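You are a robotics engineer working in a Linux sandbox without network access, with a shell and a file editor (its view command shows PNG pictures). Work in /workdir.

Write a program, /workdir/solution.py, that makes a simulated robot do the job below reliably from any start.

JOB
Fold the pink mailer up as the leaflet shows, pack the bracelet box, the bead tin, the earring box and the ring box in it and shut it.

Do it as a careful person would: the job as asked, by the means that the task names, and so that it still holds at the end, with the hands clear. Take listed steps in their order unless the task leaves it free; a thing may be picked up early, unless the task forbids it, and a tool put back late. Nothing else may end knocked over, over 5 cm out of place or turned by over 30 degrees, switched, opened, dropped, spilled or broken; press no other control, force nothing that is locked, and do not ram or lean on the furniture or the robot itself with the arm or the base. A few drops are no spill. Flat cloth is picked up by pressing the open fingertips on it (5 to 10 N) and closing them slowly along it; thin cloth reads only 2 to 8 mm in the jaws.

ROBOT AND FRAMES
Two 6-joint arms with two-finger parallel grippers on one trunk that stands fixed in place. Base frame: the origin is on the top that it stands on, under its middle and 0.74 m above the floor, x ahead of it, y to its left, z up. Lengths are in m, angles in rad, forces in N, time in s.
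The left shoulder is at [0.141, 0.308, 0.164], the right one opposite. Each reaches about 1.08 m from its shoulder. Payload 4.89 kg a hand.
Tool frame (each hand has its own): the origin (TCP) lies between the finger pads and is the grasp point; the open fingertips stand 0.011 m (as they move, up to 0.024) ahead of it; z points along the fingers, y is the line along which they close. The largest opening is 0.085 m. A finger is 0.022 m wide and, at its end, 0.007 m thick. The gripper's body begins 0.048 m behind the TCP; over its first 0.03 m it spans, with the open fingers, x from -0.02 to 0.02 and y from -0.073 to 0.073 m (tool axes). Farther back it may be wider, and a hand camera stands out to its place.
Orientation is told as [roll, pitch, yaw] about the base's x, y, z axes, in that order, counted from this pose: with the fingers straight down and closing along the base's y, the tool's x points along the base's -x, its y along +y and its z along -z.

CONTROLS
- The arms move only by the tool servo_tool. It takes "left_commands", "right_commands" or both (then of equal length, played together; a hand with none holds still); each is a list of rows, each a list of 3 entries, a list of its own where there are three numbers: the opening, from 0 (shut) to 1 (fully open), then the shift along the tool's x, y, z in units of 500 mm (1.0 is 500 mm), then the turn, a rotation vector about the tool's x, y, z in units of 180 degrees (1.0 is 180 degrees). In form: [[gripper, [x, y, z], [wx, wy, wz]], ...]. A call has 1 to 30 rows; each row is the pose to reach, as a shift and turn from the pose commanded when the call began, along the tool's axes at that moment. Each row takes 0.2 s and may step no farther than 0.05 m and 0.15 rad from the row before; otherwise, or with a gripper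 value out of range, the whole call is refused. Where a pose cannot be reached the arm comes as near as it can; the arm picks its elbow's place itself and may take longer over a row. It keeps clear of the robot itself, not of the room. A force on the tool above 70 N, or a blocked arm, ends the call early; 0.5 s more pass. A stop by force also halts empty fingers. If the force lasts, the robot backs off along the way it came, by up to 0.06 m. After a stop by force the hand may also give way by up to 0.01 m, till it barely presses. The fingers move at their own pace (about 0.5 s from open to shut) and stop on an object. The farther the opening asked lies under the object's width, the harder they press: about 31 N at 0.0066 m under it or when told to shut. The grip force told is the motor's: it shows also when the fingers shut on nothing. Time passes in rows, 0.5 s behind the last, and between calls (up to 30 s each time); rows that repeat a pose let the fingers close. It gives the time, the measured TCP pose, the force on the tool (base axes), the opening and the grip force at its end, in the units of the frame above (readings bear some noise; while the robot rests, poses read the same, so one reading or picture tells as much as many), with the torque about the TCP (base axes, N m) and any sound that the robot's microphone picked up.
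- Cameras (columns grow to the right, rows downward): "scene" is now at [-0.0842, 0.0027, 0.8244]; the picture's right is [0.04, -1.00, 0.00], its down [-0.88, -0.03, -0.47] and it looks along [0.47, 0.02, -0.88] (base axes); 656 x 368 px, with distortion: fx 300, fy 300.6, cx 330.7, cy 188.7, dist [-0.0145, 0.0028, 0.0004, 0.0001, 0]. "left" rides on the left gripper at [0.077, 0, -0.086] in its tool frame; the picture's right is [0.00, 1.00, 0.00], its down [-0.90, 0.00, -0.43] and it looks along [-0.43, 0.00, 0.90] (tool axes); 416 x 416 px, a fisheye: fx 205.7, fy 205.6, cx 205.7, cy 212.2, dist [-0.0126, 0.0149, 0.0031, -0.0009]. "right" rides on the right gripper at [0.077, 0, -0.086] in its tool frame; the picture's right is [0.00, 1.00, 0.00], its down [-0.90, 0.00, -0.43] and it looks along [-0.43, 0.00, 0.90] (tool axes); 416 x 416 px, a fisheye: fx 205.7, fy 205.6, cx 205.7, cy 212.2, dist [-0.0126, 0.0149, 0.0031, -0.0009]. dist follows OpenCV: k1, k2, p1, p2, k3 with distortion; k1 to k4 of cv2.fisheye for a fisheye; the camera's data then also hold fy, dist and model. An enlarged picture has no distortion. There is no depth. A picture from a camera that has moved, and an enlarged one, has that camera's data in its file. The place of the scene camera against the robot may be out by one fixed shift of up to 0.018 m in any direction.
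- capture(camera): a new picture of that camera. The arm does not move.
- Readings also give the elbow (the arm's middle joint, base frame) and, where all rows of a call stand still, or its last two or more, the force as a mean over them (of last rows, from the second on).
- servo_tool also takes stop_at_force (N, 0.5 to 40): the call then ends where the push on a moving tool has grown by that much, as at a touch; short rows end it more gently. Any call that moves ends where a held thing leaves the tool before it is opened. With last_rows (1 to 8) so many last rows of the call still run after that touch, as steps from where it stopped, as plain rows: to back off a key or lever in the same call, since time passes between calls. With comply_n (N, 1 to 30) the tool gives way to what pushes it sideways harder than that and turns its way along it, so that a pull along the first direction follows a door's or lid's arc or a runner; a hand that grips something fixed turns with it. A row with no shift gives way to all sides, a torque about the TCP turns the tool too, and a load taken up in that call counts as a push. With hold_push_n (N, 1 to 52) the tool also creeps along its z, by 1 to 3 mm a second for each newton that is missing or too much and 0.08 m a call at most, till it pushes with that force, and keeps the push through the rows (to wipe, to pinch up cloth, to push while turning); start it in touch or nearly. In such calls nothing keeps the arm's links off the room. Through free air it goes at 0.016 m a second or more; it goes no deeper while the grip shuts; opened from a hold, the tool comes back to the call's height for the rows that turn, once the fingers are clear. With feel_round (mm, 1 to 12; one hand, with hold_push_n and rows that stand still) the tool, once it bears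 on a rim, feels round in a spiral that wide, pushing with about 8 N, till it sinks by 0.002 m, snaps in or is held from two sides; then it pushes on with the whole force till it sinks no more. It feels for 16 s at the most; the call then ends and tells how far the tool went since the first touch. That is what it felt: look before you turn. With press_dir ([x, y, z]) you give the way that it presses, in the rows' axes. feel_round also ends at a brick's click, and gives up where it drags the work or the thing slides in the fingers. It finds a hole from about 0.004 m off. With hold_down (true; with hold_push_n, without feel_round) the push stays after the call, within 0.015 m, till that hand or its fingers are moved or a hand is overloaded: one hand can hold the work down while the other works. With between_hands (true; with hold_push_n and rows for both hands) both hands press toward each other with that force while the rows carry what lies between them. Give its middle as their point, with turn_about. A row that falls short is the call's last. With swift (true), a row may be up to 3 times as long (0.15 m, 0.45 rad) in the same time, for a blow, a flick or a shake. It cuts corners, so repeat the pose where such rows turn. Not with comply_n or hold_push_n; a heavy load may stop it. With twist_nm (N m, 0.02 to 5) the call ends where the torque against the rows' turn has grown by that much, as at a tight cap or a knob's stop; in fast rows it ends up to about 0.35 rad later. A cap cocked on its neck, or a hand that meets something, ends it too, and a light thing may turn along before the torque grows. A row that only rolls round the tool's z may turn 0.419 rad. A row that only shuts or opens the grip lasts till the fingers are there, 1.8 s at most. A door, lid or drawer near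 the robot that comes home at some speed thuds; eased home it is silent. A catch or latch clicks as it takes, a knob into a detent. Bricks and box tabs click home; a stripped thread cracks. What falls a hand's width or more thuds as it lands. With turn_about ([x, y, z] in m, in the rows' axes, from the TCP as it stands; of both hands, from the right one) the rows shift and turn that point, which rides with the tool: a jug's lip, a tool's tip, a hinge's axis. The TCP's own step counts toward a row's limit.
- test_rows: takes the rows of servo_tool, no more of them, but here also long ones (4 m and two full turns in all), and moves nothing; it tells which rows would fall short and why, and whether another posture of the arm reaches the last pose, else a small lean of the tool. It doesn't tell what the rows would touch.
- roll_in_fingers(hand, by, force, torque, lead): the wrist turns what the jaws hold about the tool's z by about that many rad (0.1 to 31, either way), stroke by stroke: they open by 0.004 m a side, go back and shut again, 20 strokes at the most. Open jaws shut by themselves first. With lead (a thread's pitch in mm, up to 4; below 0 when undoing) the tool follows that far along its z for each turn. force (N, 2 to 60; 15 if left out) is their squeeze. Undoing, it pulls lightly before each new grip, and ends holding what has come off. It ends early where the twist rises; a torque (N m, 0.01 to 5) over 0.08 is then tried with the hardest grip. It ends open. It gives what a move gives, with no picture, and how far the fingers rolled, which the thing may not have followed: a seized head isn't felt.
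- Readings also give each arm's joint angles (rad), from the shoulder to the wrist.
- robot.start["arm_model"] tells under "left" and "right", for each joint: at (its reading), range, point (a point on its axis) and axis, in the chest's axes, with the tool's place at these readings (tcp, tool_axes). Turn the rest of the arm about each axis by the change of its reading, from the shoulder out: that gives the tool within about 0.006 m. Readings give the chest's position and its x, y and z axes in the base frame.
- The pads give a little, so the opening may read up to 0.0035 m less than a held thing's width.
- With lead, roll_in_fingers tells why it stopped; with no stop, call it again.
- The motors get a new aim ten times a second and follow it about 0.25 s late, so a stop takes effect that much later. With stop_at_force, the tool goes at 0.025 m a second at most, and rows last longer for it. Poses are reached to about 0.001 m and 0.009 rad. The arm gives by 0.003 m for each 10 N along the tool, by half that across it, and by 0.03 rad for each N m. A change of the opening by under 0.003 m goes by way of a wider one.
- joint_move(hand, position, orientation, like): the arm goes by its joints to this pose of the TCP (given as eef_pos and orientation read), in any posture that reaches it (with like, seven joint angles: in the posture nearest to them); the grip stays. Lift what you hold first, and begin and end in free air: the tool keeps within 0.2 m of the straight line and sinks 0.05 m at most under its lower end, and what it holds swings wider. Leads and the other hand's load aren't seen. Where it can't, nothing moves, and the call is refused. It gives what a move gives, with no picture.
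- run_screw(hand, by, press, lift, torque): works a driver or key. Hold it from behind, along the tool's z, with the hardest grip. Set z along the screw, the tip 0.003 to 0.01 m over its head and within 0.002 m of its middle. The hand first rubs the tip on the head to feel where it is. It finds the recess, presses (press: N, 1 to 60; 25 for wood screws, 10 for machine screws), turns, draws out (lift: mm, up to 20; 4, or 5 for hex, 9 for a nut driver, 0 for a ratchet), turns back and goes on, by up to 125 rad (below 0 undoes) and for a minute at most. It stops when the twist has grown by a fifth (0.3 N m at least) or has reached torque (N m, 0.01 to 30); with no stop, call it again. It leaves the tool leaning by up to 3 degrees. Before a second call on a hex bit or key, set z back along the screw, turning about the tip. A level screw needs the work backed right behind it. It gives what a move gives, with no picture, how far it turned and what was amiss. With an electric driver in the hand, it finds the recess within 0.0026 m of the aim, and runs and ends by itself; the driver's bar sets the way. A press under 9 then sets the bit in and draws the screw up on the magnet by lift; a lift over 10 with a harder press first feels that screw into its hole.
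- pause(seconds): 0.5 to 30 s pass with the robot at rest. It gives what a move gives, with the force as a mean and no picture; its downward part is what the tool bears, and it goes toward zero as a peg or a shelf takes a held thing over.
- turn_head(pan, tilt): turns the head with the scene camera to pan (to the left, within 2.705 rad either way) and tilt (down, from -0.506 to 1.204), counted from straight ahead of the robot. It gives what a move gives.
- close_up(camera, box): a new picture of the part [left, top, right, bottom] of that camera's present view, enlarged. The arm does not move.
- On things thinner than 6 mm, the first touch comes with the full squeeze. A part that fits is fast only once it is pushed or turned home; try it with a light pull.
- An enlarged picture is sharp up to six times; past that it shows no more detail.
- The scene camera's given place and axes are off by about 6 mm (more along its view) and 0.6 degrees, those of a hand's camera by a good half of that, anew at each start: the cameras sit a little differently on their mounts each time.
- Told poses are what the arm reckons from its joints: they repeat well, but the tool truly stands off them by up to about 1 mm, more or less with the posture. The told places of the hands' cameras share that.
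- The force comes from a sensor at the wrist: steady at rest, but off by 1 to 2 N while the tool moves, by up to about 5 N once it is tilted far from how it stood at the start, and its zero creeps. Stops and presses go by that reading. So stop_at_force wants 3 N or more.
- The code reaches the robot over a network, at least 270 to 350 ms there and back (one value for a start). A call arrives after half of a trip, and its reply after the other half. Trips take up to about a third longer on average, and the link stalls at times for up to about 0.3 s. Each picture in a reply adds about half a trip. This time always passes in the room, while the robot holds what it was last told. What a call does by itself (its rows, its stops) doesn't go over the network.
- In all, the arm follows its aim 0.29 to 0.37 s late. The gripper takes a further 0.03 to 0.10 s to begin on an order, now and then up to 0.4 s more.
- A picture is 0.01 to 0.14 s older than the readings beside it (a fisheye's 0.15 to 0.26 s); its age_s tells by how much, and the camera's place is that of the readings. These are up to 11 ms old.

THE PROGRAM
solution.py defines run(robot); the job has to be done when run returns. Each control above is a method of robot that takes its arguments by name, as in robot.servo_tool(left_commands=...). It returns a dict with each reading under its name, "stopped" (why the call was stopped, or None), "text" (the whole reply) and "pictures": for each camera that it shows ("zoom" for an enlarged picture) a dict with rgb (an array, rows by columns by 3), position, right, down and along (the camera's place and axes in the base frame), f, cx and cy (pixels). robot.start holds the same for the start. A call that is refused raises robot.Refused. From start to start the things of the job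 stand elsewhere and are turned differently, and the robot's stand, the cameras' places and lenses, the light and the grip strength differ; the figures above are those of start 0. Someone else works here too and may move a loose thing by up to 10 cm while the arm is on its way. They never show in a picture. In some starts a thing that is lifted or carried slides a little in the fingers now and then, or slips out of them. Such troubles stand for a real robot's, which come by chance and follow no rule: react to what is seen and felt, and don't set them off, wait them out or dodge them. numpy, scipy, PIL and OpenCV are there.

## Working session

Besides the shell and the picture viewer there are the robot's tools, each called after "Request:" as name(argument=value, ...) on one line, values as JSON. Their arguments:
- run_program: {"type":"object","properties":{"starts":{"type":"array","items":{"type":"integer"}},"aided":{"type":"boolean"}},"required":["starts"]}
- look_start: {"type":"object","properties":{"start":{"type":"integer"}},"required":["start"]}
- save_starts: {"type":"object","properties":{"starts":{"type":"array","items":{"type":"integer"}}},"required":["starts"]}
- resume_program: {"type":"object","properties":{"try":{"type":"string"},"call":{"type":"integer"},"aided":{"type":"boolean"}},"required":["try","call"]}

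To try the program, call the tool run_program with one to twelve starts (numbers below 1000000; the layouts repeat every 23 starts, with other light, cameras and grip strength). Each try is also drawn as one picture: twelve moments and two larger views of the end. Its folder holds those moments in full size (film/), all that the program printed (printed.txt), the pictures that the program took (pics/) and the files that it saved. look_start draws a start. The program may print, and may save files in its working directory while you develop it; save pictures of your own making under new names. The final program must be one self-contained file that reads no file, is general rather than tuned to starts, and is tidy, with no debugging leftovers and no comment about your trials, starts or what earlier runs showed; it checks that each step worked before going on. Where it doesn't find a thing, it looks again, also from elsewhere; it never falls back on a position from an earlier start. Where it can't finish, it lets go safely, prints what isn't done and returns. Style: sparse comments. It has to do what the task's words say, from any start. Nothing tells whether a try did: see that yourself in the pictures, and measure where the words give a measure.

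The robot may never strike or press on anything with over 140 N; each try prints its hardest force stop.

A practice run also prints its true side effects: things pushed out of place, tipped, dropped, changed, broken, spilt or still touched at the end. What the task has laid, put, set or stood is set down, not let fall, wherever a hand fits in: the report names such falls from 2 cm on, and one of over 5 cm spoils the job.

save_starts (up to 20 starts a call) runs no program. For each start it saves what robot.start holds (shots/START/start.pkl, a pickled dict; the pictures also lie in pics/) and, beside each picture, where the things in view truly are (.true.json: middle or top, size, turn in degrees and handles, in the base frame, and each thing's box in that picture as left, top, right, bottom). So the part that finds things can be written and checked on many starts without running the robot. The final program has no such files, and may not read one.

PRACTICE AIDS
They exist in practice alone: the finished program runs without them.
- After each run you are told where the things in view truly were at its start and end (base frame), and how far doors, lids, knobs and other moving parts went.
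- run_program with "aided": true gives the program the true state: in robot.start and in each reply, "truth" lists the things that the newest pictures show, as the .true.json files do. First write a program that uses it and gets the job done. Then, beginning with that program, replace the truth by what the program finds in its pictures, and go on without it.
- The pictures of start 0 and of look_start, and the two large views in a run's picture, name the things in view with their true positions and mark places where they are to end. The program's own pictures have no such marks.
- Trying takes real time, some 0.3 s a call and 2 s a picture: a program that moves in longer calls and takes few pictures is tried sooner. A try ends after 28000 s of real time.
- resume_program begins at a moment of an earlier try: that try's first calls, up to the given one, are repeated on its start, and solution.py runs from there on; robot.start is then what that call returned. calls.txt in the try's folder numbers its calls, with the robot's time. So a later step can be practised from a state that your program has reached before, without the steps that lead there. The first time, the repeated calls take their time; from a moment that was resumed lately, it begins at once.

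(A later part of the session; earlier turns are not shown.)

```bash
cd /workdir; n=$(grep -n "CHOOSE.*inner wall" runs/045_start150/log.txt | head -1 | cut -d: -f1); sed -n "$((n-3)),\$p" runs/045_start150/log.txt | cut -c1-250 | head -110
```

```text
  221 t510/1840/47 let_go [1 -2 1 -0] f=88 | l[-45.5 -56.8  29.9] F[-0.8 -0.2 -0.4] w30
  222 t512/1843/47 let_go [1 -2 1 -0] rbe=86 | l[-71.6 -56.6  94.3] F[-0.9 -0.3 -0.4] w30
LOCATE 225 t512/1880/48 place [ 270.8 -181.5  -66.2] error [ 1.5 -0.4  0.2] views [('s', 223), ('l', 224), ('r', 225)] met [1153.  714.  491.] missed [ 3.  5. 47.] doubt [0.3 0.3 0.1] | wrong  | true f=88 lfe=88 ro=40 rbe=86 lo=40 lbe=86
CHOOSE 225 t512/1880/48 left inner wall room 15 ('left', 0, 1, 'Brace')
  226 t516/1885/48 travel [1 -0 1 0]  | r[ 95.1  43.8 119.1] F[ 1.3 -0.  -0.4] w0
  227 t520/1891/48 travel [1 -0 1 0] rfe=88 | l[-260.2   -0.1   94.7] F[-0.8 -0.2 -0.6] w53
CONFIRM 229 t520/1913/49 place [ 271.  -181.   -66.2] error [ 1.8 -0.8  0.2] views [('s', 223), ('l', 224), ('r', 225), ('l', 228), ('r', 229)] met [1155.  713.  493.  853.  785.] missed [ 1.  0. 47. 45. 20.] doubt [0.2 0.3 0.1] | wrong rfe=7 | true 
  230 t523/1916/49 brace [2 -1 1 0]  | r[82.9 58.3 71. ] F[ 0.3  0.1 -0.3] w0
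  231 t527/1926/49 brace [2 -1 2 0]1 ro=34 b=90 | r[83.9 35.  61.3] F[-0.4  0.9  6.7] w0
  232 t529/1931/49 follow [2 -1 2 0]1 lo=47 | l[-187.6   -0.9   47.7] F[-2.  -0.5  0. ] w50
  233 t531/1938/49 follow [2 -1 2 0]1 lo=86 lbe=89 lt=3 li=3 | l[-118.    -0.4   81. ] F[-1.5 -0.4 -1. ] w50
  234 t534/1944/49 follow [5 -0 1 1] lfe=90 rbe=92 lo=90 lt=63 li=11 | l[-69.4  -0.7  63.6] F[-1.5  0.2  0.6] w42
  235 t535/1949/49 follow [5 -0 1 1] lo=87 lt=90 li=25 | l[-69.2  -1.2  46.4] F[-0.1 -0.4  2.2] w37
  236 t540/1966/49 follow [2 0 1 0] rbe=88 lo=90 lt=73 li=107 | l[-82.6  -0.7  24.1] F[-0.1  0.2  0.4] w6
  237 t542/1979/49 follow [2 0 1 0] lt=88 li=92 | l[-82.5  -0.8  14. ] F[-2.3  2.3 12.4] w6
    > heard: click, click
  238 t544/1983/49 follow [2 0 1 0]  | l[-83.2  -1.   20.6] F[-0.6 -0.5 -0.4] w40
  239 t546/1988/49 follow [2 0 1 0]  | l[-83.7  -0.9 100.3] F[ 0.  -0.4  0.2] w40
  240 t547/1991/49 let_go [2 0 1 0]  | r[ 96.3  21.5 116. ] F[-0.   0.9 -1.4] w0
LOCATE 243 t547/2031/50 place [ 271.9 -180.6  -65.5] error [ 2.3 -0.9 -0.5] views [('s', 241), ('l', 242), ('r', 243)] met [822. 545. 800.] missed [ 1. 12.  0.] doubt [0.2 0.3 0.1] | wrong  | true lfe=90 rbe=88 lo=90 lbe=90 lt=88 li=92
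CHOOSE 243 t547/2031/50 right inner wall room 22 ('right', 0, 1, 'Pinch')
  244 t553/2040/50 travel [2 -1 1 -1]  | l[-70.9 -56.8  94. ] F[-0.9 -0.1 -0.5] w34
  245 t556/2045/50 travel [2 -1 1 -1]  | r[260.1   1.1  95.2] F[-0.1  0.2  0.4] w51
CONFIRM 247 t556/2065/51 place [ 272.  -180.8  -65.3] error [ 2.  -0.9 -0.7] views [('s', 241), ('l', 242), ('r', 243), ('l', 246), ('r', 247)] met [821. 549. 802. 444. 826.] missed [ 2.  7.  1.  9. 56.] doubt [0.2 0.2 0.1] | wrong rfe=7 rbe=5 | true
  248 t559/2069/51 take_wall [2 -1 1 -1]  | l[-45.3 -57.9  29.3] F[-0.7 -0.   0.3] w34
  249 t561/2076/51 grip [2 -1 1 0] f=90 | l[-44.6 -56.5  29.1] F[-1.  -0.5 -0.3] w2
  250 t564/2084/51 follow [1 -1 1 0] ro=4 rt=34 ri=47 rbe=86 | r[187.4   1.6  48.4] F[1.2 0.2 1.7] w51
  251 t566/2092/51 follow [2 -2 1 0] ro=62 rt=25 ri=42 rbe=88 | r[117.4   0.6  82.1] F[ 0.3 -0.   0.1] w51
  252 t568/2102/51 follow [2 -2 1 0] rfe=90 ro=90 rt=30 ri=51 | r[68.9  0.7 64.1] F[-0.1 -0.   1. ] w42
  253 t570/2114/51 follow [1 -1 1 0] rt=35 ri=81 | r[69.1  0.9 46. ] F[ 1.7  0.2 -0.5] w37
  254 t575/2136/51 follow [1 -1 1 0] rt=53 ri=126 | r[84.   1.1 23.8] F[ 3.9  0.4 -0.3] w6
  255 t578/2144/51 follow [-0 -1 1 0] rt=58 ri=122 | r[84.3  2.  13.3] F[ 4.3  0.9 11. ] w6
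  256 t579/2149/51 follow [2 -2 1 0] rt=42 ri=113 | r[83.3  0.9 20.7] F[-0.4 -0.2 -0.5] w40
  257 t581/2154/51 follow [2 -2 1 0] ro=86 rt=34 ri=98 | r[82.6  0.6 45.7] F[-0.9  1.1  0. ] w40
  258 t582/2159/51 follow [1 -1 1 0] ro=90 rt=31 ri=86 | r[69.3  0.9 46.2] F[2.9 0.1 0.3] w36
  259 t586/2178/51 follow [-0 -1 2 0] rt=54 ri=126 | r[84.   1.3 24.2] F[ 3.8 -0.2 -0.5] w6
  260 t589/2190/51 follow [1 -1 1 0] rt=62 ri=118 | r[84.2  1.9 13.3] F[ 2.5  0.3 10.2] w6
  261 t591/2195/51 follow [2 -2 1 -1] ro=89 rt=44 ri=110 | r[83.   0.7 20.4] F[-0.5  0.2 -0.9] w40
  262 t592/2200/51 follow [2 -2 1 -1] ro=86 rt=36 ri=97 | r[82.6  0.6 45.2] F[ 0.3 -0.   0.2] w40
  263 t593/2205/51 follow [2 -2 1 0] ro=90 rt=33 ri=84 | r[69.9  1.3 46.2] F[ 1.   0.5 -0.7] w36
  264 t598/2224/51 follow [1 -1 1 0] rt=55 ri=125 | r[84.3  0.9 23.5] F[ 3.2  0.5 -0.4] w6
  265 t600/2233/51 follow [1 -1 1 0]  | r[84.6  2.2 13.3] F[ 4.7  0.  13.3] w6
  266 t602/2242/51 follow [2 -2 1 -1] ro=89 rt=44 ri=111 | r[83.2  1.2 20.4] F[-1.   0.1 -0.5] w40
  267 t603/2248/51 follow [2 -2 1 -1] rt=32 ri=73 | r[ 83.2   1.  100.4] F[ 1.  -0.2 -0.3] w40
  268 t605/2252/51 let_go [2 -2 1 -1]  | l[-45.2 -56.8  29.6] F[-0.8 -0.2 -0.5] w30
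  269 t606/2254/51 let_go [2 -2 1 -1] rfe=88 ro=52 | l[-71.5 -56.8  94.5] F[-1.  -0.2 -0.8] w30
LOCATE 272 t606/2294/52 place [ 271.4 -181.5  -65.1] error [ 1.2 -1.  -0.9] views [('s', 270), ('l', 271), ('r', 272)] met [646. 451. 632.] missed [  6.   0. 167.] doubt [0.3 0.3 0.2] | wrong rt=25 ri=-20 | true rfe=88 lfe=90 ro=52 rt=32 ri=73 rbe=88
CHOOSE 272 t606/2295/52 right inner wall room 17 ('right', 0, 4, 'Rest')
  273 t610/2298/52 travel [1 -1 1 -1]  | l[-116.2   -8.2  116.8] F[-1.1 -0.6 -0.8] w50
  274 t612/2302/52 travel [1 -1 1 -1]  | r[260.6   0.7  94.7] F[-0.1 -0.3  0.7] w50
CONFIRM 276 t612/2324/52 place [ 271.5 -181.7  -65.3] error [ 1.  -1.  -0.7] views [('s', 270), ('l', 271), ('r', 272), ('l', 275), ('r', 276)] met [650. 462. 633. 592. 766.] missed [  2.   0. 162.  35.  58.] doubt [0.2 0.2 0.1] | wrong rt=25 ri=-20 
  277 t615/2327/52 hold_down [1 -1 1 -1]  | l[-96.5  -8.7  67.6] F[-0.9 -0.  -0.3] w50
  278 t616/2330/52 hold_down [1 -1 1 -1]  | l[-93.2  -8.7  60.3] F[-1.3 -0.2  0.1] w50
  280 t620/2345/52 follow [3 -1 1 -1]  | r[187.9   0.6  47.6] F[0.6 0.4 0.4] w50
  281 t623/2352/52 follow [3 -1 1 -1]  | r[118.1   0.8  81.9] F[-0.4  0.1  0.2] w50
  282 t626/2360/52 follow [3 -1 1 -1] rfe=129 ro=63 rt=47 ri=68 rbe=133 | r[72.9  1.8 68.8] F[ 8.3 -2.1 15.8] w44
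  283 t627/2366/52 follow [3 -1 1 -1] rfe=89 ro=74 rt=14 ri=100 rbe=112 | r[70.   1.6 53.6] F[ 0.9 -6.  22.8] w40
  285 t632/2384/52 follow [10 0 22 0]14 ro=68 rt=44 ri=70 rbe=99 | l[-88.3  -8.3  55.4] F[-0.9 -0.  -1. ] w50 r[85.1  1.3 30.5] F[ 4.3 -2.6 15. ] w43
    > stopped in row 4 (left hand): the held thing left the tool; the commanded pose is now the measured one
  285 t632/2384/52 follow [10 0 22 0]14  | l[-88.3  -8.3  55.4] F[-0.9 -0.  -1. ] w50 r[85.1  1.3 30.5] F[ 4.3 -2.6 15. ] w43
  286 t640/2410/52 follow [5 1 37 0]25 ro=71 rt=16 ri=98 rbe=91 | r[85.7  3.2 24. ] F[ 4.5 -0.4 36.8] w46
  287 t642/2416/52 follow [5 -0 36 0]24 rt=26 ri=89 | r[83.9  1.4 24.4] F[ 1.4  1.4 10.5] w48
  288 t644/2422/52 follow [3 -1 32 0]21 ro=64 rt=30 ri=85 rbe=89 | r[83.2 -0.  45.6] F[ 0.2 -0.8  1.7] w45
  289 t646/2429/52 follow [1 -1 31 0]20 rfe=93 rbe=93 | r[70.9  0.2 47.3] F[ 5.  -0.6  5.1] w41
  290 t650/2442/52 follow [6 0 42 0]29 rfe=102 ro=67 rt=16 ri=98 rbe=102 | r[84.3  1.5 30.8] F[-0.3 -0.7 18.4] w35
  291 t658/2462/52 follow [15 1 59 0]43 rfe=92 rt=11 ri=104 rbe=91 | r[86.3  2.9 25.1] F[ 7.2 -1.4 28.6] w64
  293 t660/2469/52 follow [9 1 52 0]37 rfe=90 rt=14 ri=100 rbe=89 | l[-90.4  -8.4  59.5] F[-0.5  0.  -0.7] w50 r[85.   3.3 27.9] F[ 5.7  1.2 29.5] w50
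    > stopped in row 3 (right hand): the held thing left the tool; the commanded pose is now the measured one
  293 t660/2469/52 follow [9 1 52 0]37  | l[-90.4  -8.4  59.5] F[-0.5  0.  -0.7] w50 r[85.   3.3 27.9] F[ 5.7  1.2 29.5] w50
  294 t662/2475/52 follow [-2 2 35 0]23 rfe=88 ro=58 rt=27 ri=88 | r[82.6 -0.2 42.3] F[0.1 0.2 2.5] w45
  295 t664/2481/52 follow [-4 1 35 0]23 rfe=104 ro=60 rbe=106 | r[69.9  0.6 42.9] F[ 3.5 -1.1  3.8] w42
  296 t669/2493/52 follow [5 4 52 -1]37 rfe=109 ro=63 rt=17 ri=98 rbe=112 | r[83.2  0.5 28.6] F[ 1.8 -2.1 20.5] w48
  298 t675/2513/53 follow [-1 13 69 -6]53 rfe=88 ro=57 rt=24 ri=92 rbe=89 | l[-90.3  -8.6  59.3] F[-0.5 -0.4 -0.5] w50 r[82.3  0.5 13.7] F[-2.5  3.9 13.1] w58
    > stopped in row 6 (right hand): the held thing left the tool; the commanded pose is now the measured one
  298 t675/2513/53 follow [-1 13 69 -6]53  | l[-90.3  -8.6  59.3] F[-0.5 -0.4 -0.5] w50 r[82.3  0.5 13.7] F[-2.5  3.9 13.1] w58
  299 t677/2517/53 follow [-3 4 72 -2]56 rt=25 | r[83.9 -0.6 19.1] F[ 1.7 -1.1  6. ] w48
  301 t680/2527/53 follow [-16 2 46 0]32 ro=32 rt=20 ri=72 rbe=87 l=-34 | l[-90.2  -7.5  60.1] F[-1.1  0.2 -0.6] w50 r[83.  -0.8 98.4] F[ 0.3 -0.5 -0.9] w41
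    > stopped in row 3 (right hand): the held thing left the tool; the commanded pose is now the measured one
  301 t680/2527/53 follow [-16 2 46 0]32  | l[-90.2  -7.5  60.1] F[-1.1  0.2 -0.6] w50 r[83.  -0.8 98.4] F[ 0.3 -0.5 -0.9] w41
  302 t681/2532/53 let_go [-32 8 1 3] ro=41 rt=26 | l[-116.3   -7.3  116.3] F[-0.7 -0.4 -0.7] w50
LOCATE 305 t681/2557/53 place [ 265.  -147.8  -61.5] error [ 1.1 -0.6 -0.5] views [('s', 303), ('l', 304), ('r', 305)] met [927. 643. 646.] missed [  2.   3. 285.] doubt [0.2 0.3 0.1] | wrong rfe=6 rt=20 ri=-16 rbe=7 | true rfe=87 ro=41 rt=26 ri=72 r
CHOOSE 305 t681/2557/53 right inner wall room 10 ('right', 0, 1, 'Pinch')
  306 t685/2559/53 travel [1 -1 1 -0]  | l[-71.4 -55.2  93.9] F[-1.1  0.1  0. ] w34
  307 t687/2563/54 travel [1 -1 1 -0]  | r[261.2   0.4  94.5] F[-0.5  0.6  0.6] w50
CONFIRM 309 t687/2584/54 place [ 264.9 -147.7  -61.6] error [ 1.2 -0.5 -0.4] views [('s', 303), ('l', 304), ('r', 305), ('l', 308), ('r', 309)] met [929. 642. 645. 501. 584.] missed [  1.   3. 285.   0.  83.] doubt [0.2 0.2 0.1] | wrong rfe=6 rt=17 r
  310 t690/2586/54 take_wall [1 -1 1 -0]  | l[-44.5 -54.3  29.6] F[-0.6 -0.2 -0.3] w34
  311 t693/2590/54 grip [1 1 1 -0]  | l[-44.9 -55.   29.7] F[-0.7 -0.1 -0.2] w2
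  312 t695/2597/54 follow [2 0 1 -0]  | r[188.4   0.5  47.4] F[ 0.1 -0.4 -0.1] w50
  313 t697/2603/54 follow [1 1 1 -0]  | r[118.5   0.2  81.6] F[-0.2 -0.1  0.1] w50
  314 t699/2610/54 follow [-1 0 1 1] rfe=109 ro=48 rt=42 ri=76 rbe=110 | r[74.4  1.9 68.8] F[11.6 -1.9 16. ] w43
  315 t701/2616/54 follow [-1 1 1 1] rfe=162 ro=58 rt=38 ri=81 rbe=163 | r[70.4  1.9 50.2] F[-0.7  1.2 11.9] w41
  317 t706/2636/54 follow [0 -0 1 1] rfe=116 ro=48 rt=42 ri=77 rbe=116 | l[-45.1 -56.   29.7] F[-1.8  1.2  2.1] w2 r[83.6  1.  26.6] F[2.1 0.6 4.7] w44
    > stopped in row 2 (right hand): the held thing left the tool; the commanded pose is now the measured one
  317 t706/2636/54 follow [0 -0 1 1]  | l[-45.1 -56.   29.7] F[-1.8  1.2  2.1] w2 r[83.6  1.  26.6] F[2.1 0.6 4.7] w44
  319 t715/2664/54 follow [-1 0 1 1] ro=40 rt=93 ri=27 rbe=113 | l[-45.9 -55.8  29.6] F[-7.3 -1.1  1.5] w2 r[85.4  1.7 19.8] F[ 9.6 -5.4 28.4] w45
    > stopped in row 9 (right hand): the held thing left the tool; the commanded pose is now the measured one
  319 t715/2664/54 follow [-1 0 1 1]  | l[-45.9 -55.8  29.6] F[-7.3 -1.1  1.5] w2 r[85.4  1.7 19.8] F[ 9.6 -5.4 28.4] w45
  321 t718/2675/54 follow [-1 0 1 1] rfe=121 rt=68 ri=53 rbe=115 | l[-45.8 -55.9  29.6] F[-2.2  0.2  0.6] w2 r[84.6  1.1 22. ] F[ 3.6 -0.8  9.3] w47
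    > stopped in row 3 (right hand): the held thing left the tool; the commanded pose is now the measured one
  321 t718/2675/54 follow [-1 0 1 1]  | l[-45.8 -55.9  29.6] F[-2.2  0.2  0.6] w2 r[84.6  1.1 22. ] F[ 3.6 -0.8  9.3] w47
  323 t722/2685/54 follow [0 -0 1 1] ro=43 rt=61 ri=60 | l[-45.1 -56.   29.6] F[-1.3 -0.2  2.3] w2 r[82.3 -0.1 44. ] F[0.4 1.2 2.3] w43
    > stopped in row 2 (right hand): the held thing left the tool; the commanded pose is now the measured one
  323 t722/2685/54 follow [0 -0 1 1]  | l[-45.1 -56.   29.6] F[-1.3 -0.2  2.3] w2 r[82.3 -0.1 44. ] F[0.4 1.2 2.3] w43
  324 t723/2690/54 follow [0 -0 1 1] rfe=150 ro=51 rt=58 rbe=137 | r[70.  -0.2 45.6] F[ 4.  -1.4  4.8] w42
  325 t727/2705/54 follow [-0 -1 1 1] rfe=113 ro=44 rt=73 ri=46 rbe=111 | r[82.9  0.5 25.7] F[1.1 1.6 7. ] w39
  326 t735/2727/54 follow [-1 0 1 1] rfe=120 ro=38 rt=88 ri=33 | r[85.   1.3 20.5] F[ 5.3 -6.5 35. ] w42
  327 t737/2735/54 follow [-1 -0 1 1] rfe=123 rt=75 ri=47 rbe=116 | r[83.5  0.6 20.7] F[ 3.3 -0.3  5.7] w47
  328 t738/2740/54 follow [0 -0 1 -0] rfe=120 rt=62 ri=61 rbe=103 | r[82.7 -0.6 44. ] F[0.  0.7 2.1] w44
  330 t741/2750/54 follow [0 -0 1 1] rfe=145 ro=46 rt=59 rbe=126 | l[-45.6 -56.1  29.3] F[-4.9 -1.   0.4] w2 r[71.3  0.1 46.7] F[ 3.5 -1.3  4.9] w41
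    > stopped in row 2 (right hand): the held thing left the tool; the commanded pose is now the measured one
```

```bash
cd /workdir; n=$(grep -n "CHOOSE.*back wall" runs/045_start158/log.txt | tail -1 | cut -d: -f1); sed -n "$((n)),\$p" runs/045_start158/log.txt | grep -v "feel_edge\|travel" | cut -c1-230 | head -34; echo ...; n=$(grep -n "CHOOSE.*left inner wall" runs/045_start158/log.txt | tail -1 | cut -d: -f1); sed -n "$((n-1)),\$p" runs/045_start158/log.txt | cut -c1-260 | head -62
```

```text
CHOOSE 96 t232/836/37 back wall room 8 ('right', 14, 13, 'Press')
CONFIRM 102 t256/904/38 place [ 45.  174.4 262.6] error [-1.7  0.8 -0.6] views [('s', 95), ('r', 96), ('l', 101), ('r', 102)] met [326. 810. 540. 751.] missed [  0. 132.  49.  20.] doubt [0.2 0.4 0.1] | wrong lfe=14 | true rfe=-11
  103 t259/906/38 hold_down [-2 1 1 -1]  | l[-33.3 -15.5  10.4] F[-0.6  0.6  0.1] w0
  104 t260/912/38 hold_down [-2 1 1 -1]  | l[-34.8 -14.    3.9] F[-1.  -2.3  5.5] w0
  106 t264/919/38 follow [-2 1 1 -1]  | r[ 24.2 283.8   4.8] F[ 0.9 -0.2  0.3] w51
  107 t265/921/38 feel_table [-2 1 1 -1]  | r[ 24.5 283.8   1.1] F[ 1.5 -1.1  6.9] w51
  115 t278/950/38 follow [-1 1 1 -1] t=3 l=8 b=5 | r[ 25.2 287.4  35.9] F[-0.   2.5 -0.4] w51
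  116 t281/957/38 follow [-1 1 1 -1] t=5 l=14 b=35 | r[ 25.3 219.9 148.5] F[ 1.   1.3 -0.8] w51
  117 t283/962/38 follow [-1 1 1 -1] l=12 b=63 | r[ 25.3 131.4 196.5] F[ 0.6  1.1 -0.2] w50
  118 t285/967/38 follow [-1 1 1 -1] l=10 b=86 | r[ 25.3  55.2 199.9] F[-0.5  2.1  1. ] w51
  119 t288/977/38 follow [-1 1 1 -1] l=0 b=104 | r[45.  53.  39.2] F[-0.   2.4  0.6] w51
  120 t289/983/38 follow [-1 1 1 -1] l=-17 b=118 | r[44.5 42.4 35. ] F[2.3 8.5 2.4] w51
  121 t292/989/38 follow [-1 -2 1 -2] l=-49 b=134 | r[44.8 21.6 34.2] F[0.9 1.3 2.7] w51
    > stopped in row 9 (left hand): the force on the tool passed its limit at 70 N (the readings are from after the stop); the commanded pose is now the measured one
  123 t304/1012/38 follow [-1 -2 1 -2] t=0 l=-20 b=68 | r[ 44.6 189.1  52.5] F[-0.5  0.8 -0.8] w51
  124 t306/1017/38 let_go [-1 -2 1 -2]  | l[-15.5 -33.3  94.4] F[-0.4  0.  -1. ] w0
LOCATE 127 t306/1049/39 place [ 42.  175.2 261.4] error [-0.9  0.8 -0.4] views [('s', 125), ('l', 126), ('r', 127)] met [794. 514. 407.] missed [ 1. 34. 11.] doubt [0.2 0.4 0.1] | wrong lfe=14 | true l=-20 b=68 rfe=-11 f=88 lfe=-1
CHOOSE 127 t306/1050/39 right back ear room -20 None
CARRY 127 t306/1054/42 right 2 8 [ 42.  175.2 261.4] -> [182.  155.2 291.4] gaps post/pedestal [6.2 8. ]
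CONFIRM 130 t321/1095/43 place [ 42.1 175.4 261.4] error [-0.7  0.8 -0.4] views [('s', 125), ('l', 126), ('r', 127), ('r', 130)] met [794. 514. 407. 587.] missed [ 1. 34. 11. 64.] doubt [0.2 0.4 0.1] | wrong lfe=15 | true l=-20 b=
  131 t323/1099/43 take_wall [-1 1 1 -0]  | r[-29.8 -56.9  29.4] F[ 0.2 -0.4 -0.1] w34
  132 t326/1104/43 grip [-1 1 1 -0] f=90 | r[-30.2 -55.9  29.8] F[ 0.8 -0.6  0.7] w2
  133 t330/1117/43 carry [-2 142 1 30] b=65 | r[ 0.9 78.4 29.8] F[ 0.1 -0.3 -0.1] w2
  134 t331/1121/43 let_go [-0 1 1 -0] f=88 | r[-30.1 -55.6  29.2] F[ 0.7 -0.5  0.5] w30
  135 t333/1123/43 let_go [-0 1 1 -0]  | r[-38.9 -55.6  99.8] F[0.6 0.3 0.6] w30
LOCATE 137 t333/1148/43 place [181.7 156.2 291.8] error [ 0.6  1.1 -0.8] views [('s', 136), ('r', 137)] met [651. 656.] missed [49. 52.] doubt [0.3 0.4 0.1] | wrong lfe=19 | true l=-21 b=65 rfe=-11 f=88 lfe=-12
CHOOSE 137 t333/1148/43 right back ear room 22 ('right', 0, 3, 'Pinch')
CONFIRM 142 t342/1179/43 place [181.9 156.1 291.6] error [ 0.5  1.  -0.6] views [('s', 136), ('r', 137), ('l', 141), ('r', 142)] met [647. 654. 554. 705.] missed [52. 55. 61. 27.] doubt [0.2 0.2 0.1] | wrong rw=-5 lfe=19 | true l=
  143 t345/1182/43 take_wall [0 1 1 -1]  | l[-29.8 -57.4  28.8] F[0.6 0.8 0.1] w34
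  144 t348/1187/43 grip [0 0 1 0] f=90 | l[-29.4 -56.4  28.6] F[-0.3  0.9 -0.2] w2
  145 t350/1192/43 follow [0 0 1 0]  | r[126.1  85.8  15.7] F[ 1.9  0.4 -0.7] w0
  146 t353/1204/43 follow [0 0 1 0] rbe=145 b=67 | r[53.7 27.5 15.7] F[ 2.3 -1.2 -0.4] w0
  148 t365/1238/43 follow [0 0 1 0] rbe=86 b=62 | r[94.4 -2.9 97.1] F[ 1.8 -0.4 -1. ] w0
  149 t367/1241/43 let_go [0 0 1 0] f=88 | l[-29.6 -56.3  28.2] F[-0.2  0.7 -0.5] w30
...
LOCATE 290 t656/2481/69 place [299.  107.8  89.3] error [ 0.2  0.  -0.3] views [('s', 288), ('l', 289), ('r', 290)] met [1118.  693.  500.] missed [ 85. 125.   3.] doubt [0.2 0.3 0.1] | wrong lfe=8 | true rbe=86 ro=40 lbe=86 lo=40 rfe=88 f=89 lfe=89
CHOOSE 290 t656/2482/69 left inner wall room 15 ('right', 0, 0, 'Brace')
  291 t660/2486/69 travel [0 0 1 -0]  | l[ 92.6  46.7 119.8] F[-0.2 -0.2 -0.5] w0
  292 t664/2497/69 travel [0 0 1 -0] l=-23 | r[-260.7    0.2   94.3] F[-0.7 -0.2  0.4] w50
CONFIRM 294 t664/2528/70 place [299.  107.8  89.3] error [ 0.2 -0.  -0.3] views [('s', 288), ('l', 289), ('r', 290), ('l', 293), ('r', 294)] met [1117.  692.  501.  588.  483.] missed [ 86. 125.   2. 166.  22.] doubt [0.2 0.2 0.1] | wrong rbe=6 lfe=8 | true rb
  295 t667/2532/70 brace [0 -0 1 -0]  | l[84.1 67.6 68.4] F[-0.6 -0.2  0. ] w0
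  296 t671/2542/70 brace [0 -0 1 -0] b=91 ro=22 | l[84.2 34.  59.5] F[0.1 3.  6.8] w0
  297 t673/2549/70 follow [0 -0 1 -0] lo=49 | r[-186.7    0.3   47.1] F[-1.4  0.1 -0.1] w50
  298 t675/2556/70 follow [0 -0 2 -0] lbe=89 lo=87 lt=4 li=3 | r[-117.2    0.4   81.6] F[-1.7 -0.8 -0.1] w50
  299 t677/2564/70 follow [1 -1 1 -0] rbe=88 ro=30 lo=90 lt=65 li=11 | r[-68.7   0.2  63.7] F[-1.7 -1.   1.1] w42
  300 t679/2569/70 follow [1 -1 1 -0] lt=93 li=19 | r[-68.8   0.3  46.4] F[-1.4 -1.5  0.6] w36
  301 t683/2584/70 follow [1 -1 1 -0] rbe=91 lt=72 li=108 | r[-82.2  -0.2  25.2] F[3.4 0.  1.8] w6
  302 t686/2593/70 follow [1 -1 1 -0] lt=90 li=91 | r[-82.5  -1.2  16.4] F[-1.   1.  19.3] w6
    > heard: click, click
  303 t688/2597/70 follow [1 -1 1 -0]  | r[-82.5  -0.1  20.3] F[ 0.  -0.8 -0.7] w40
  304 t689/2602/70 follow [1 -1 1 -0]  | r[-82.9   0.3 100.1] F[ 0.  -0.1 -0.3] w40
  305 t691/2605/70 let_go [1 -1 1 1] rbe=88 | l[ 92.6  24.7 116.9] F[ 0.6  0.6 -0.9] w0
LOCATE 308 t691/2632/71 place [298.9 108.6  89.6] error [ 0.4 -1.1  0.4] views [('s', 306), ('l', 307), ('r', 308)] met [597. 476. 489.] missed [406.  50.  26.] doubt [0.3 0.4 0.1] | wrong rbe=6 | true rbe=88 l=-23 lbe=90 lo=90 lt=90 li=90 lfe=90
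CHOOSE 308 t691/2632/71 right inner wall room -20 None
CARRY 308 t691/2641/79 left 0 18 [298.9 108.6  89.6] -> [278.9 148.6 259.6] gaps post/pedestal [29.6 20.9]
  310 t707/2663/80 travel [0 -1 1 0] f=88 | r[-242.9   71.9  359.7] F[-0.3 -0.4  0. ] w40
  311 t709/2665/80 travel [0 -1 1 0]  | l[  0.3 -56.2  98.8] F[ 0.5  0.3 -0.2] w34
CONFIRM 312 t709/2678/80 place [298.9 108.4  89.6] error [ 0.6 -1.1  0.4] views [('s', 306), ('l', 307), ('r', 308), ('l', 312)] met [599. 478. 481. 483.] missed [405.  49.  30.   0.] doubt [0.3 0.3 0.1] | wrong rbe=6 | true rbe=88 l=-23 b=91 ro=30 lbe=90 lo=9
  313 t711/2681/80 take_wall [1 -1 1 0]  | l[  0.3 -58.4  29.1] F[ 0.5 -0.4 -0.3] w34
  314 t714/2686/80 grip [1 -0 1 -1]  | l[  0.3 -56.1  29. ] F[0.3 0.1 0.5] w2
  316 t723/2719/80 carry [39 20 1 170]  | l[50.2 75.2 29.3] F[0.2 0.3 0.5] w2
  317 t724/2722/80 let_go [-0 0 1 0]  | l[ -0.8 -55.9  28.5] F[-0.1 -0.4  0.1] w30
  318 t726/2724/80 let_go [-0 0 1 0]  | l[ -0.7 -56.2  99.4] F[-0.   0.8 -0.3] w30
LOCATE 321 t726/2755/80 place [277.9 149.3 259.8] error [0.1 1.1 0.2] views [('s', 319), ('l', 320), ('r', 321)] met [618. 465. 525.] missed [53.  1.  2.] doubt [0.4 0.4 0.2] | wrong  | true rbe=88 l=-23 b=91 lbe=90 lo=90 lt=90 li=90 rfe=88 f=90 lfe=90
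CHOOSE 321 t726/2755/81 right inner wall room 15 ('right', 0, 4, 'Rest')
  323 t736/2766/81 travel [0 1 1 0]  | l[-116.6   -7.3  116.6] F[-0.9 -0.3 -0.3] w50
  324 t739/2769/81 travel [0 1 1 0]  | r[260.8  -0.4  95.2] F[ 1.3  0.8 -0.7] w50
CONFIRM 326 t739/2790/81 place [277.7 149.6 259.9] error [0.3 1.4 0.1] views [('s', 319), ('l', 320), ('r', 321), ('l', 325), ('r', 326)] met [664. 473. 511. 294. 601.] missed [ 1.  1. 17. 17.  4.] doubt [0.3 0.3 0.1] | wrong  | true rbe=88 l=-23 b=91 lbe=90 l
  327 t742/2792/81 hold_down [0 1 1 0]  | l[-96.7  -7.8  67.6] F[-1.3  0.4 -0.3] w50
  328 t743/2794/81 hold_down [0 1 1 0]  | l[-93.8  -8.   60.2] F[-1.3  0.5  0. ] w50
  330 t747/2808/81 follow [0 1 1 0] rbe=86 ri=41 rt=31 ro=-0 | r[187.6  -0.2  48.8] F[2.1 1.2 1.7] w52
  331 t749/2814/81 follow [0 1 1 0] ri=25 rt=15 ro=42 | r[117.2  -0.3  81.8] F[ 1.8  0.2 -0.2] w50
  332 t751/2822/81 follow [0 1 1 0] rbe=89 ri=-82 rt=145 ro=74 | r[70.8  0.3 73.8] F[ 8.9  0.6 25.7] w46
  333 t753/2827/81 follow [0 1 1 0] ri=-85 rt=165 ro=68 | r[74.4  0.3 64.7] F[18.6 -2.1 44.3] w46
  335 t756/2839/81 follow [0 2 1 -1] ri=-31 rt=133 ro=61 | l[-93.4  -6.9  60. ] F[-1.6 -0.5  2.2] w50 r[77.   0.3 52. ] F[ 0.4 -0.4 -0.3] w42
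    > stopped in row 5 (right hand): the held thing left the tool; the commanded pose is now the measured one
    > stopped in row 6 (right hand): the force on the tool passed its limit at 78 N (the readings are from after the stop); the commanded pose is now the measured one
  335 t756/2839/81 follow [0 2 1 -1]  | l[-93.4  -6.9  60. ] F[-1.6 -0.5  2.2] w50 r[77.   0.3 52. ] F[ 0.4 -0.4 -0.3] w42
PRINT Trying again: a move was stopped in row 6 (right hand): the force on the tool passed its limit at 78 N (the readings are from after the stop); the commanded pose is now the measured one
  336 t758/2843/81 back_off [-29 4 1 -1] rbe=87 rt=103 ro=37 rfe=86 | l[-108.3   -6.4   95.9] F[-0.8  0.7 -1.2] w50
  337 t760/2848/81 back_off [-36 4 1 -2] ri=-34 | r[66.2 -0.1 98.2] F[-0.4  0.   0.5] w42
LOCATE 340 t760/2883/82 place [286.8 185.  258.6] error [ 0.7  1.4 -0.6] views [('s', 338), ('l', 339), ('r', 340)] met [429. 287. 351.] missed [12. 14. 74.] doubt [0.3 0.4 0.2] | wrong ri=70 | true rbe=86 ri=-34 lbe=90 lo=90 lt=90 li=90 rfe=86 lfe=90
CHOOSE 340 t760/2883/82 right inner wall room 15 ('right', 0, 4, 'Rest')
  341 t765/2888/82 travel [1 1 1 -1]  | r[324.8   2.5 359.3] F[0.8 0.2 0. ] w42
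  342 t766/2890/82 travel [1 1 1 -1]  | l[-116.    -8.2  115.9] F[-0.7 -0.1 -0.6] w50
  343 t769/2894/82 travel [1 1 1 -1] rt=89 | r[260.2   0.   93.4] F[ 0.9  0.1 -0.3] w50
CONFIRM 345 t769/2918/83 place [286.8 185.5 258.9] error [ 1.2  1.4 -0.9] views [('s', 338), ('l', 339), ('r', 340), ('l', 344), ('r', 345)] met [429. 297. 370. 286. 562.] missed [12.  5. 62. 29.  8.] doubt [0.2 0.3 0.2] | wrong ri=67 rt=-50 | true rbe=86 l=-2
  346 t772/2921/83 hold_down [1 1 1 -1]  | l[-95.6  -8.   67. ] F[-0.5 -0.2  0. ] w50
  347 t773/2923/83 hold_down [1 1 1 -1]  | l[-93.4  -8.2  60.1] F[-0.1 -0.3  2.7] w50
  349 t777/2934/83 follow [1 1 1 -1] ro=29 | r[187.3  -0.1  47.1] F[1.5 1.6 0.3] w50
  350 t779/2941/83 follow [1 1 1 -1] ri=-28 rt=106 ro=50 | r[117.4   0.4  81.2] F[1.2 0.8 0.1] w50
  351 t782/2948/83 follow [1 1 1 -1] rbe=128 rt=138 ro=47 rfe=121 | r[71.3  0.1 68. ] F[11.3  0.8 13.4] w43
  352 t785/2955/83 follow [1 1 1 -1] rbe=161 ri=-8 rt=150 ro=36 rfe=159 | r[69.4 -0.  45. ] F[ 0.5  0.2 -0.2] w36
  353 t789/2972/83 follow [1 2 1 -1] rbe=107 ri=12 rt=148 ro=10 rfe=107 | r[83.  -0.3 23.9] F[-0.3  1.4  1.3] w0
  355 t793/2984/83 follow [5 3 1 -1] ri=31 rt=139 ro=-0 rfe=114 | l[-91.5  -7.   58.4] F[ 0.  -0.2 12.2] w50 r[83.5 -0.   9. ] F[-2.3 -1.   1.4] w4
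    > stopped in row 6 (left hand): the held thing left the tool; the commanded pose is now the measured one
  355 t793/2984/83 follow [5 3 1 -1]  | l[-91.5  -7.   58.4] F[ 0.  -0.2 12.2] w50 r[83.5 -0.   9. ] F[-2.3 -1.   1.4] w4
```

```bash
cd /workdir; grep -h "follow.* [lr]\[-\?18[5-9]\.[0-9] .* 4[6-9]\.[0-9]\] .*w5[01]" runs/04[1245]_start*/log.txt | sed 's/.*follow \[[^]]*\]//; s/|.*F/F/' | sed 's/[lr]\(o\|t\|i\)=/\1=/g; s/[lr][fb]e=[0-9-]*//g' | awk '{$1=$1};1' | sort | cut -c1-60 | awk '{printf "%s; ", $0}' | cut -c1-3500
```

```text
1 o=47 F[-2. -0.5 0. ] w50; F[ 0.1 -0.4 -0.1] w50; F[-0.2 -0.3 0. ] w50; F[-0.9 1.2 0.9] w50; F[-1.1 -2.5 -1.5] w50; F[0.6 0.4 0.4] w50; b=92 o=48 F[-0.3 -0.9 0.4] w51; f=90 o=49 F[0.9 0.8 1.9] w50; o=29 F[1.5 1.6 0.3] w50; o=38 o=49 F[-0.8 -0.6 -0.2] w50; o=4 t=34 i=47 F[1.2 0.2 1.7] w51; o=47 t=4 i=4 F[-2.8 -0.5 2.8] w50; o=47 t=5 i=4 F[-3.9 0. 1.6] w50; o=48 F[ 0.2 -1. -2.3] w50; o=48 F[ 0.2 -1.6 0.5] w50; o=48 F[ 0.4 -0.2 -0.1] w50; o=48 F[ 0.5 -0.3 0.1] w51; o=48 F[ 1. 0. -1.2] w50; o=48 F[ 2.1 -0.4 -0.5] w50; o=48 F[-0.3 1.8 0.2] w50; o=48 F[-0.4 -1.3 -0.8] w50; o=48 F[-0.5 0.3 0.7] w50; o=48 F[-0.5 0.4 -0.5] w51; o=48 F[-0.6 -1. 1. ] w51; o=48 F[-0.8 -0.5 -1.6] w51; o=48 F[-1.2 -1.2 -0.6] w50; o=48 F[-1.3 2.2 -0.8] w50; o=48 F[-1.8 1.1 -0.5] w50; o=48 t=3 i=3 F[ 1.7 -0.7 0.8] w51; o=48 t=3 i=3 F[ 2.1 1.3 -0.1] w50; o=49 F[ 0.2 -0.6 0.1] w51; o=49 F[ 0.4 -0.9 -0.7] w50; o=49 F[ 0.7 -1.8 -0.5] w50; o=49 F[ 1. -1.3 -0.8] w50; o=49 F[ 1.2 -1.5 -0.3] w50; o=49 F[-0. 1.1 0.6] w50; o=49 F[-0. 1.3 -0.7] w51; o=49 F[-0.2 -0.3 0.2] w51; o=49 F[-0.2 0.5 -0.4] w50; o=49 F[-0.2 2.3 -0.5] w51; o=49 F[-0.4 -0. -0.7] w50; o=49 F[-0.4 0.6 0.4] w50; o=49 F[-0.5 0.2 -0.2] w50; o=49 F[-0.6 0.4 -0.1] w50; o=49 F[-0.8 -0.4 1. ] w50; o=49 F[-1. 0.9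 -1.5] w50; o=49 F[-1. 0.9 0.1] w50; o=49 F[-1.1 -0.3 -0.7] w50; o=49 F[-1.1 1.2 0.3] w50; o=49 F[-1.3 -1.9 -1.1] w51; o=49 F[-1.3 1.8 0.1] w50; o=49 F[-1.4 0.1 -0.1] w50; o=49 F[-1.6 -0.6 0.1] w50; o=49 F[-2. -1. 0.1] w51; o=49 F[-2.3 0.6 3.6] w50; o=49 F[0.8 0.2 0.6] w51; o=49 F[1. 0.1 0.2] w50; o=49 F[1. 1. 0.3] w51; o=49 F[1.4 2.6 2.3] w50; o=49 F[1.8 0.5 2.8] w50; o=50 F[ 1.4 -1. -1.5] w50; o=50 F[-0.3 -1.9 0.2] w51; o=50 F[-0.3 1.1 -0.8] w50; o=50 F[-1.1 -0.2 0.3] w50; o=50 F[-1.2 1.3 0.6] w51; o=50 F[-1.7 0.4 2.6] w50; o=90 o=47 t=4 i=4 F[1.7 0.5 1.9] w50; t=5 i=5 o=46 F[ 0.9 -0.6 0.5] w51; 
```

```bash
cd /workdir; grep -n -B8 -A42 "slipped" runs/045_start143/log.txt | grep -v " travel " | cut -c1-200 | head -50; for r in 140 142; do grep -B7 -A8 "do not get round" runs/045_start$r/log.txt | grep -v " travel " | cut -c1-170; done
```

```text
331-  369 t799/3018/72 grip [0 1 1 -0]  | l[358.6 203.8  18.8] F[-1.  -0.8 -2.2] w55
332-    TRUTH moved bead tin [ 231. -285.   17.] -> [ 231. -284.  119.] -92.0 0
333-  370 t800/3021/72 pack [0 1 1 -0]  | l[358.7 203.3 116.7] F[-0.5 -0.2 -1.7] w55
334-    TRUTH moved bead tin [ 231. -284.  119.] -> [312. 112.  15.] -89.0 173
336-    > heard: thud
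337-    > stopped in row 1 (left hand): the held thing left the tool; the commanded pose is now the measured one
339:PRINT Trying again: the bead tin slipped from the fingers
340-LOCATE 375 t808/3054/72 place [191.1 129.4 610.2] error [ 0.1  1.  -0.2] views [('s', 374), ('l', 375)] met [394. 390.] missed [0. 1.] doubt [0.3 0.3 0.3] | wrong lw=7 | true t=43 rw=91 l=-31 rbe=
343-  spot scene 379 bead tin None error [999. 999.   0. 999.]
344-VISION BAD thing
346-  spot right 381 bead tin None error [999. 999.   0. 999.]
347-VISION BAD thing
349-  spot right 383 bead tin None error [999. 999.   0. 999.]
350-VISION BAD thing
352-  spot right 385 bead tin None error [999. 999.   0. 999.]
353-VISION BAD thing
355-  spot scene 387 bead tin None error [999. 999.   0. 999.]
356-VISION BAD thing
358-  spot right 389 bead tin None error [999. 999.   0. 999.]
359-VISION BAD thing
361-  spot right 391 bead tin None error [999. 999.   0. 999.]
362-VISION BAD thing
364-  spot right 393 bead tin [310.  103.6   0.    0.1] error [-7.  -7.4  0.   0.1]
365-VISION BAD thing
366-CHOOSE 393 t851/3176/74 bead tin room -3 ('right', 20)
367-CARRY 393 t851/3183/81 right 4 4 [191.1 129.4 610.2] -> [151.1 129.4 640.2] gaps post/pedestal [ 59.9 111.8]
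370-CONFIRM 396 t866/3205/82 place [191.4 129.3 610.1] error [ 0.1  0.7 -0.1] views [('s', 374), ('l', 375), ('r', 396)] met [394. 390. 399.] missed [0. 1. 0.] doubt [0.3 0.2 0.3] | wrong  | true t=43
371-  397 t868/3207/82 take_wall [0 1 1 -0]  | r[-44.7 -54.8  29.1] F[0.4 1.8 1.5] w34
372-  398 t871/3211/82 grip [0 -0 1 -0]  | r[-44.9 -56.   29.3] F[0.4 2.1 1.2] w2
373-    TRUTH moved bracelet box [202. 162.  12.] -> [143. 166.  12.] -170.0 0
374-  399 t874/3217/82 carry [14 -38 1 30]  | r[   2.5 -109.    29.5] F[-0.5  2.8  1.6] w2
375-  400 t875/3219/82 let_go [0 -0 1 -0]  | r[-45.3 -55.8  28.9] F[0.8 2.8 0.7] w30
376-  401 t876/3221/82 let_go [0 -0 1 -0]  | r[-71.4 -56.4  93.8] F[1.4 2.2 0.6] w30
377-LOCATE 403 t876/3235/82 place [150.4 129.5 640.6] error [ 0.6  0.5 -0.6] views [('s', 402), ('r', 403)] met [354. 474.] missed [0. 2.] doubt [0.4 0.3 0.3] | wrong  | true l=-31 lw=91 b=90 lbe=90 l
378-CHOOSE 403 t876/3235/82 bead tin room 18 ('left', 20)
381-  spot left 408 bead tin [316.1 111.4   0.   -0.6] error [-0.9  0.4  0.  -0.6]
CHOOSE 342 t730/2853/67 earring box room 25 ('right', 8)
  spot right 344 earring box [236.9 237.2  75.8   5.6] error [-0.1 -2.8 -0.2 -0.4]
    TRUTH moved earring box [237. 240.  17.] -> [256. 263.  17.] -14.0 0
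  345 t739/2876/67 pack [0 -0 1 0]  | r[-397.7   29.2   35.7] F[ 0.4 -1.1  0.3] w70
  346 t740/2879/67 pack [0 -0 1 0]  | r[-397.9   29.4   29. ] F[ 0.3 -0.   2.2] w70
    > stopped in row 3 (right hand): the force on the tool changed by as much as was asked; the commanded pose now lies on the row's line, as far along as the tool got
PRINT Trying again: the fingers do not get round the earring box
  347 t742/2883/67 back_off [0 -0 1 0]  | r[-406.9   32.6   98.8] F[ 0.7 -0.  -0.1] w70
LOCATE 348 t742/2893/68 place [ 265.9 -160.7  -81.6] error [0.5 1.  0.6] views [('s', 348)] met [415.] missed [0.] doubt [0.6 0.4 0.4] | wrong  | true lfe=90 b=90 lo=90 l
  spot scene 351 earring box [257.7 262.1  74.4   5.9] error [ 1.7 -0.9 -1.6 -0.1]
CHOOSE 351 t754/2923/68 earring box room 25 ('left', 8)
  spot left 365 ring box [ 12.1 265.4  77.5   5.6] error [ 1.1  1.4 -0.5 -0.4]
    TRUTH moved ring box [ 11. 264.  17.] -> [ 63. 252.  17.] -102.0 0
  366 t817/3033/64 pack [1 0 1 -0]  | l[-525.1    3.9   34.3] F[ 0.3  0.9 -0.7] w60
  367 t818/3035/64 pack [1 0 1 -0]  | l[-524.6    4.1   32.9] F[1.4 1.7 1.4] w61
    > stopped in row 2 (left hand): the force on the tool changed by as much as was asked; the commanded pose now lies on the row's line, as far along as the tool got
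PRINT Trying again: the fingers do not get round the ring box
  368 t820/3038/64 back_off [1 0 1 -0]  | l[-498.7  -20.5   89.3] F[ 0.4  1.5 -0.3] w60
LOCATE 369 t820/3046/64 place [ 265.9 -193.4  -60.7] error [ 1.   0.7 -0.3] views [('s', 369)] met [858.] missed [1.] doubt [0.4 0.3 0.3] | wrong  | true lfe=90 lbe=90 lo
  spot scene 373 ring box [ 64.5 250.8 -12.9   6. ] error [ 1.5 -1.2  0.1 -0. ]
CHOOSE 373 t833/3066/64 ring box room 16 ('right', 0)
```

```bash
cd /workdir; grep -B26 -A3 "felt no edge" runs/045_start145/log.txt | cut -c1-200; grep -B3 -A2 "passed its limit" runs/045_start145/log.txt | cut -c1-200; grep "CHOOSE.*back wall" runs/045_start145/log.txt
```

```text
  193 t446/1651/34 follow [-0 0 1 -0] f=86 lfe=147 | l[-54.4 -23.2  13.6] F[ 1.9 -1.1 -0.1] w0
  195 t458/1687/35 follow [-0 0 1 -0] f=80 lfe=87 | l[-117.8  -25.6   90.6] F[ 2.5 -2.  -0.8] w0
  196 t460/1692/35 let_go [-0 0 1 -0]  | r[48.2 -2.8 86.7] F[0.3 0.7 0. ] w0
LOCATE 199 t460/1732/35 place [ 45.3 135.4 340.3] error [-0.5  0.4 -0.3] views [('s', 197), ('l', 198), ('r', 199)] met [931. 696. 509.] missed [0. 0. 6.] doubt [0.3 0.2 0.1] | wrong  | true b=68 rbe=
CHOOSE 199 t460/1732/36 right outer wall room 25 ('right', 0, 5, 'Press')
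  200 t467/1746/36 travel [2 0 1 -1]  | l[-42.8 -16.5  92.5] F[ 1.2 -1.8 -0.9] w0
  201 t469/1752/36 travel [2 0 1 -1]  | r[214.5   0.9  59.5] F[0.3 1.  0.3] w51
CONFIRM 203 t469/1779/36 place [ 45.7 135.3 340.2] error [ 1.3  0.2 -1.2] views [('s', 197), ('l', 198), ('r', 199), ('l', 202), ('r', 203)] met [931. 696. 508. 664.  98.] missed [  0.   0.   6. 292. 
  204 t472/1789/36 hold_down [3 -0 1 -2]  | l[-17.1  -1.8   9.8] F[ 1.3 -1.9  0. ] w0
  205 t473/1793/36 hold_down [3 -0 1 -2]  | l[-15.7  -0.6   5. ] F[-1.6 -0.8 10.2] w0
  207 t477/1804/36 follow [3 -0 1 -2]  | r[214.6   0.7   4.8] F[0.4 1.1 0.2] w51
  208 t478/1808/36 feel_table [3 -0 1 -2]  | r[214.5   1.    1.7] F[1.2 0.8 7.5] w51
  209 t480/1813/36 feel_edge [4 -0 1 -2]  | r[232.2   0.8   3.7] F[-0.2  0.8  0. ] w51
  210 t482/1817/36 feel_edge [4 -0 1 -2]  | r[232.    1.    1.8] F[-0.   0.3  3. ] w51
  211 t483/1821/36 feel_edge [4 -0 1 -2]  | r[232.    1.4   0.8] F[0.1 0.6 5.3] w51
  212 t484/1825/36 feel_edge [4 -0 1 -2]  | r[232.    1.6   0.8] F[2.9 0.9 5. ] w51
  213 t485/1829/36 feel_edge [4 -0 1 -2]  | r[231.2   1.1   1.7] F[3.  0.4 4.3] w51
  214 t486/1833/36 feel_edge [4 -0 1 -2]  | r[230.5   1.2   1.6] F[3.9 0.8 5.4] w51
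  215 t488/1837/36 feel_edge [4 -0 1 -2]  | r[228.7   1.4   1.6] F[2.8 0.7 5. ] w51
  216 t489/1841/36 feel_edge [4 -0 1 -2]  | r[227.2   1.    1.8] F[2.6 1.  2.9] w51
  217 t490/1848/36 feel_edge [4 -0 1 -2]  | r[226.7   1.    1.8] F[2.4 0.9 2.8] w51
  218 t491/1851/36 feel_edge [4 -0 1 -2]  | r[225.8   1.4   1.7] F[2.2 1.4 2.5] w51
  219 t492/1854/36 feel_edge [4 -0 1 -2]  | r[224.8   1.1   1.8] F[2.3 1.2 2.7] w51
  220 t494/1858/36 feel_edge [4 -0 1 -2]  | r[224.    1.1   2. ] F[2.5 1.  3. ] w51
  221 t495/1862/36 feel_edge [4 -0 1 -2]  | r[222.2   1.3   1.6] F[2.8 0.3 3.4] w51
  222 t496/1869/36 feel_edge [4 -0 1 -2]  | r[221.5   1.    1.9] F[1.1 0.9 0.8] w51
PRINT Trying again: felt no edge
  223 t498/1876/36 back_off [4 -0 1 -2]  | l[-37.3 -13.   74.2] F[ 1.5 -0.9 -0.8] w0
  224 t500/1882/36 back_off [4 -0 1 -2]  | r[221.2   0.9  81.6] F[ 0.1  0.7 -0.3] w51
LOCATE 227 t500/1918/37 place [ 48.6 134.  337.8] error [0.4 0.1 0.2] views [('s', 225), ('l', 226), ('r', 227)] met [790. 800. 151.] missed [ 0.  2. 45.] doubt [0.3 0.2 0.1] | wrong  | true l=-25 b=6
    > the left forearm leant on something, up to 4 N
  96 t227/769/19 follow [-1 0 1 -0] l=-18 b=118 | r[24.9 42.1 36.3] F[-0.4  7.5  2.5] w52
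  97 t230/780/19 follow [-0 -3 1 -1] l=-53 b=136 | r[23.5 17.8 36.1] F[0.2 1.1 3.5] w52
    > stopped in row 9 (left hand): the force on the tool passed its limit at 70 N (the readings are from after the stop); the commanded pose is now the measured one
  99 t242/822/19 follow [-0 -4 1 -1] l=-23 b=70 t=1 | r[ 25.4 190.2  53.3] F[-0.8  0.9  0.4] w52
  100 t244/826/19 let_go [-0 -4 1 -1]  | l[-16.1 -33.6  94.6] F[ 1.5  0.  -1.3] w0
CHOOSE 60 t141/491/11 back wall room -20 None
CHOOSE 71 t168/581/18 back wall room 4 ('right', 6, 13, 'Press')
```

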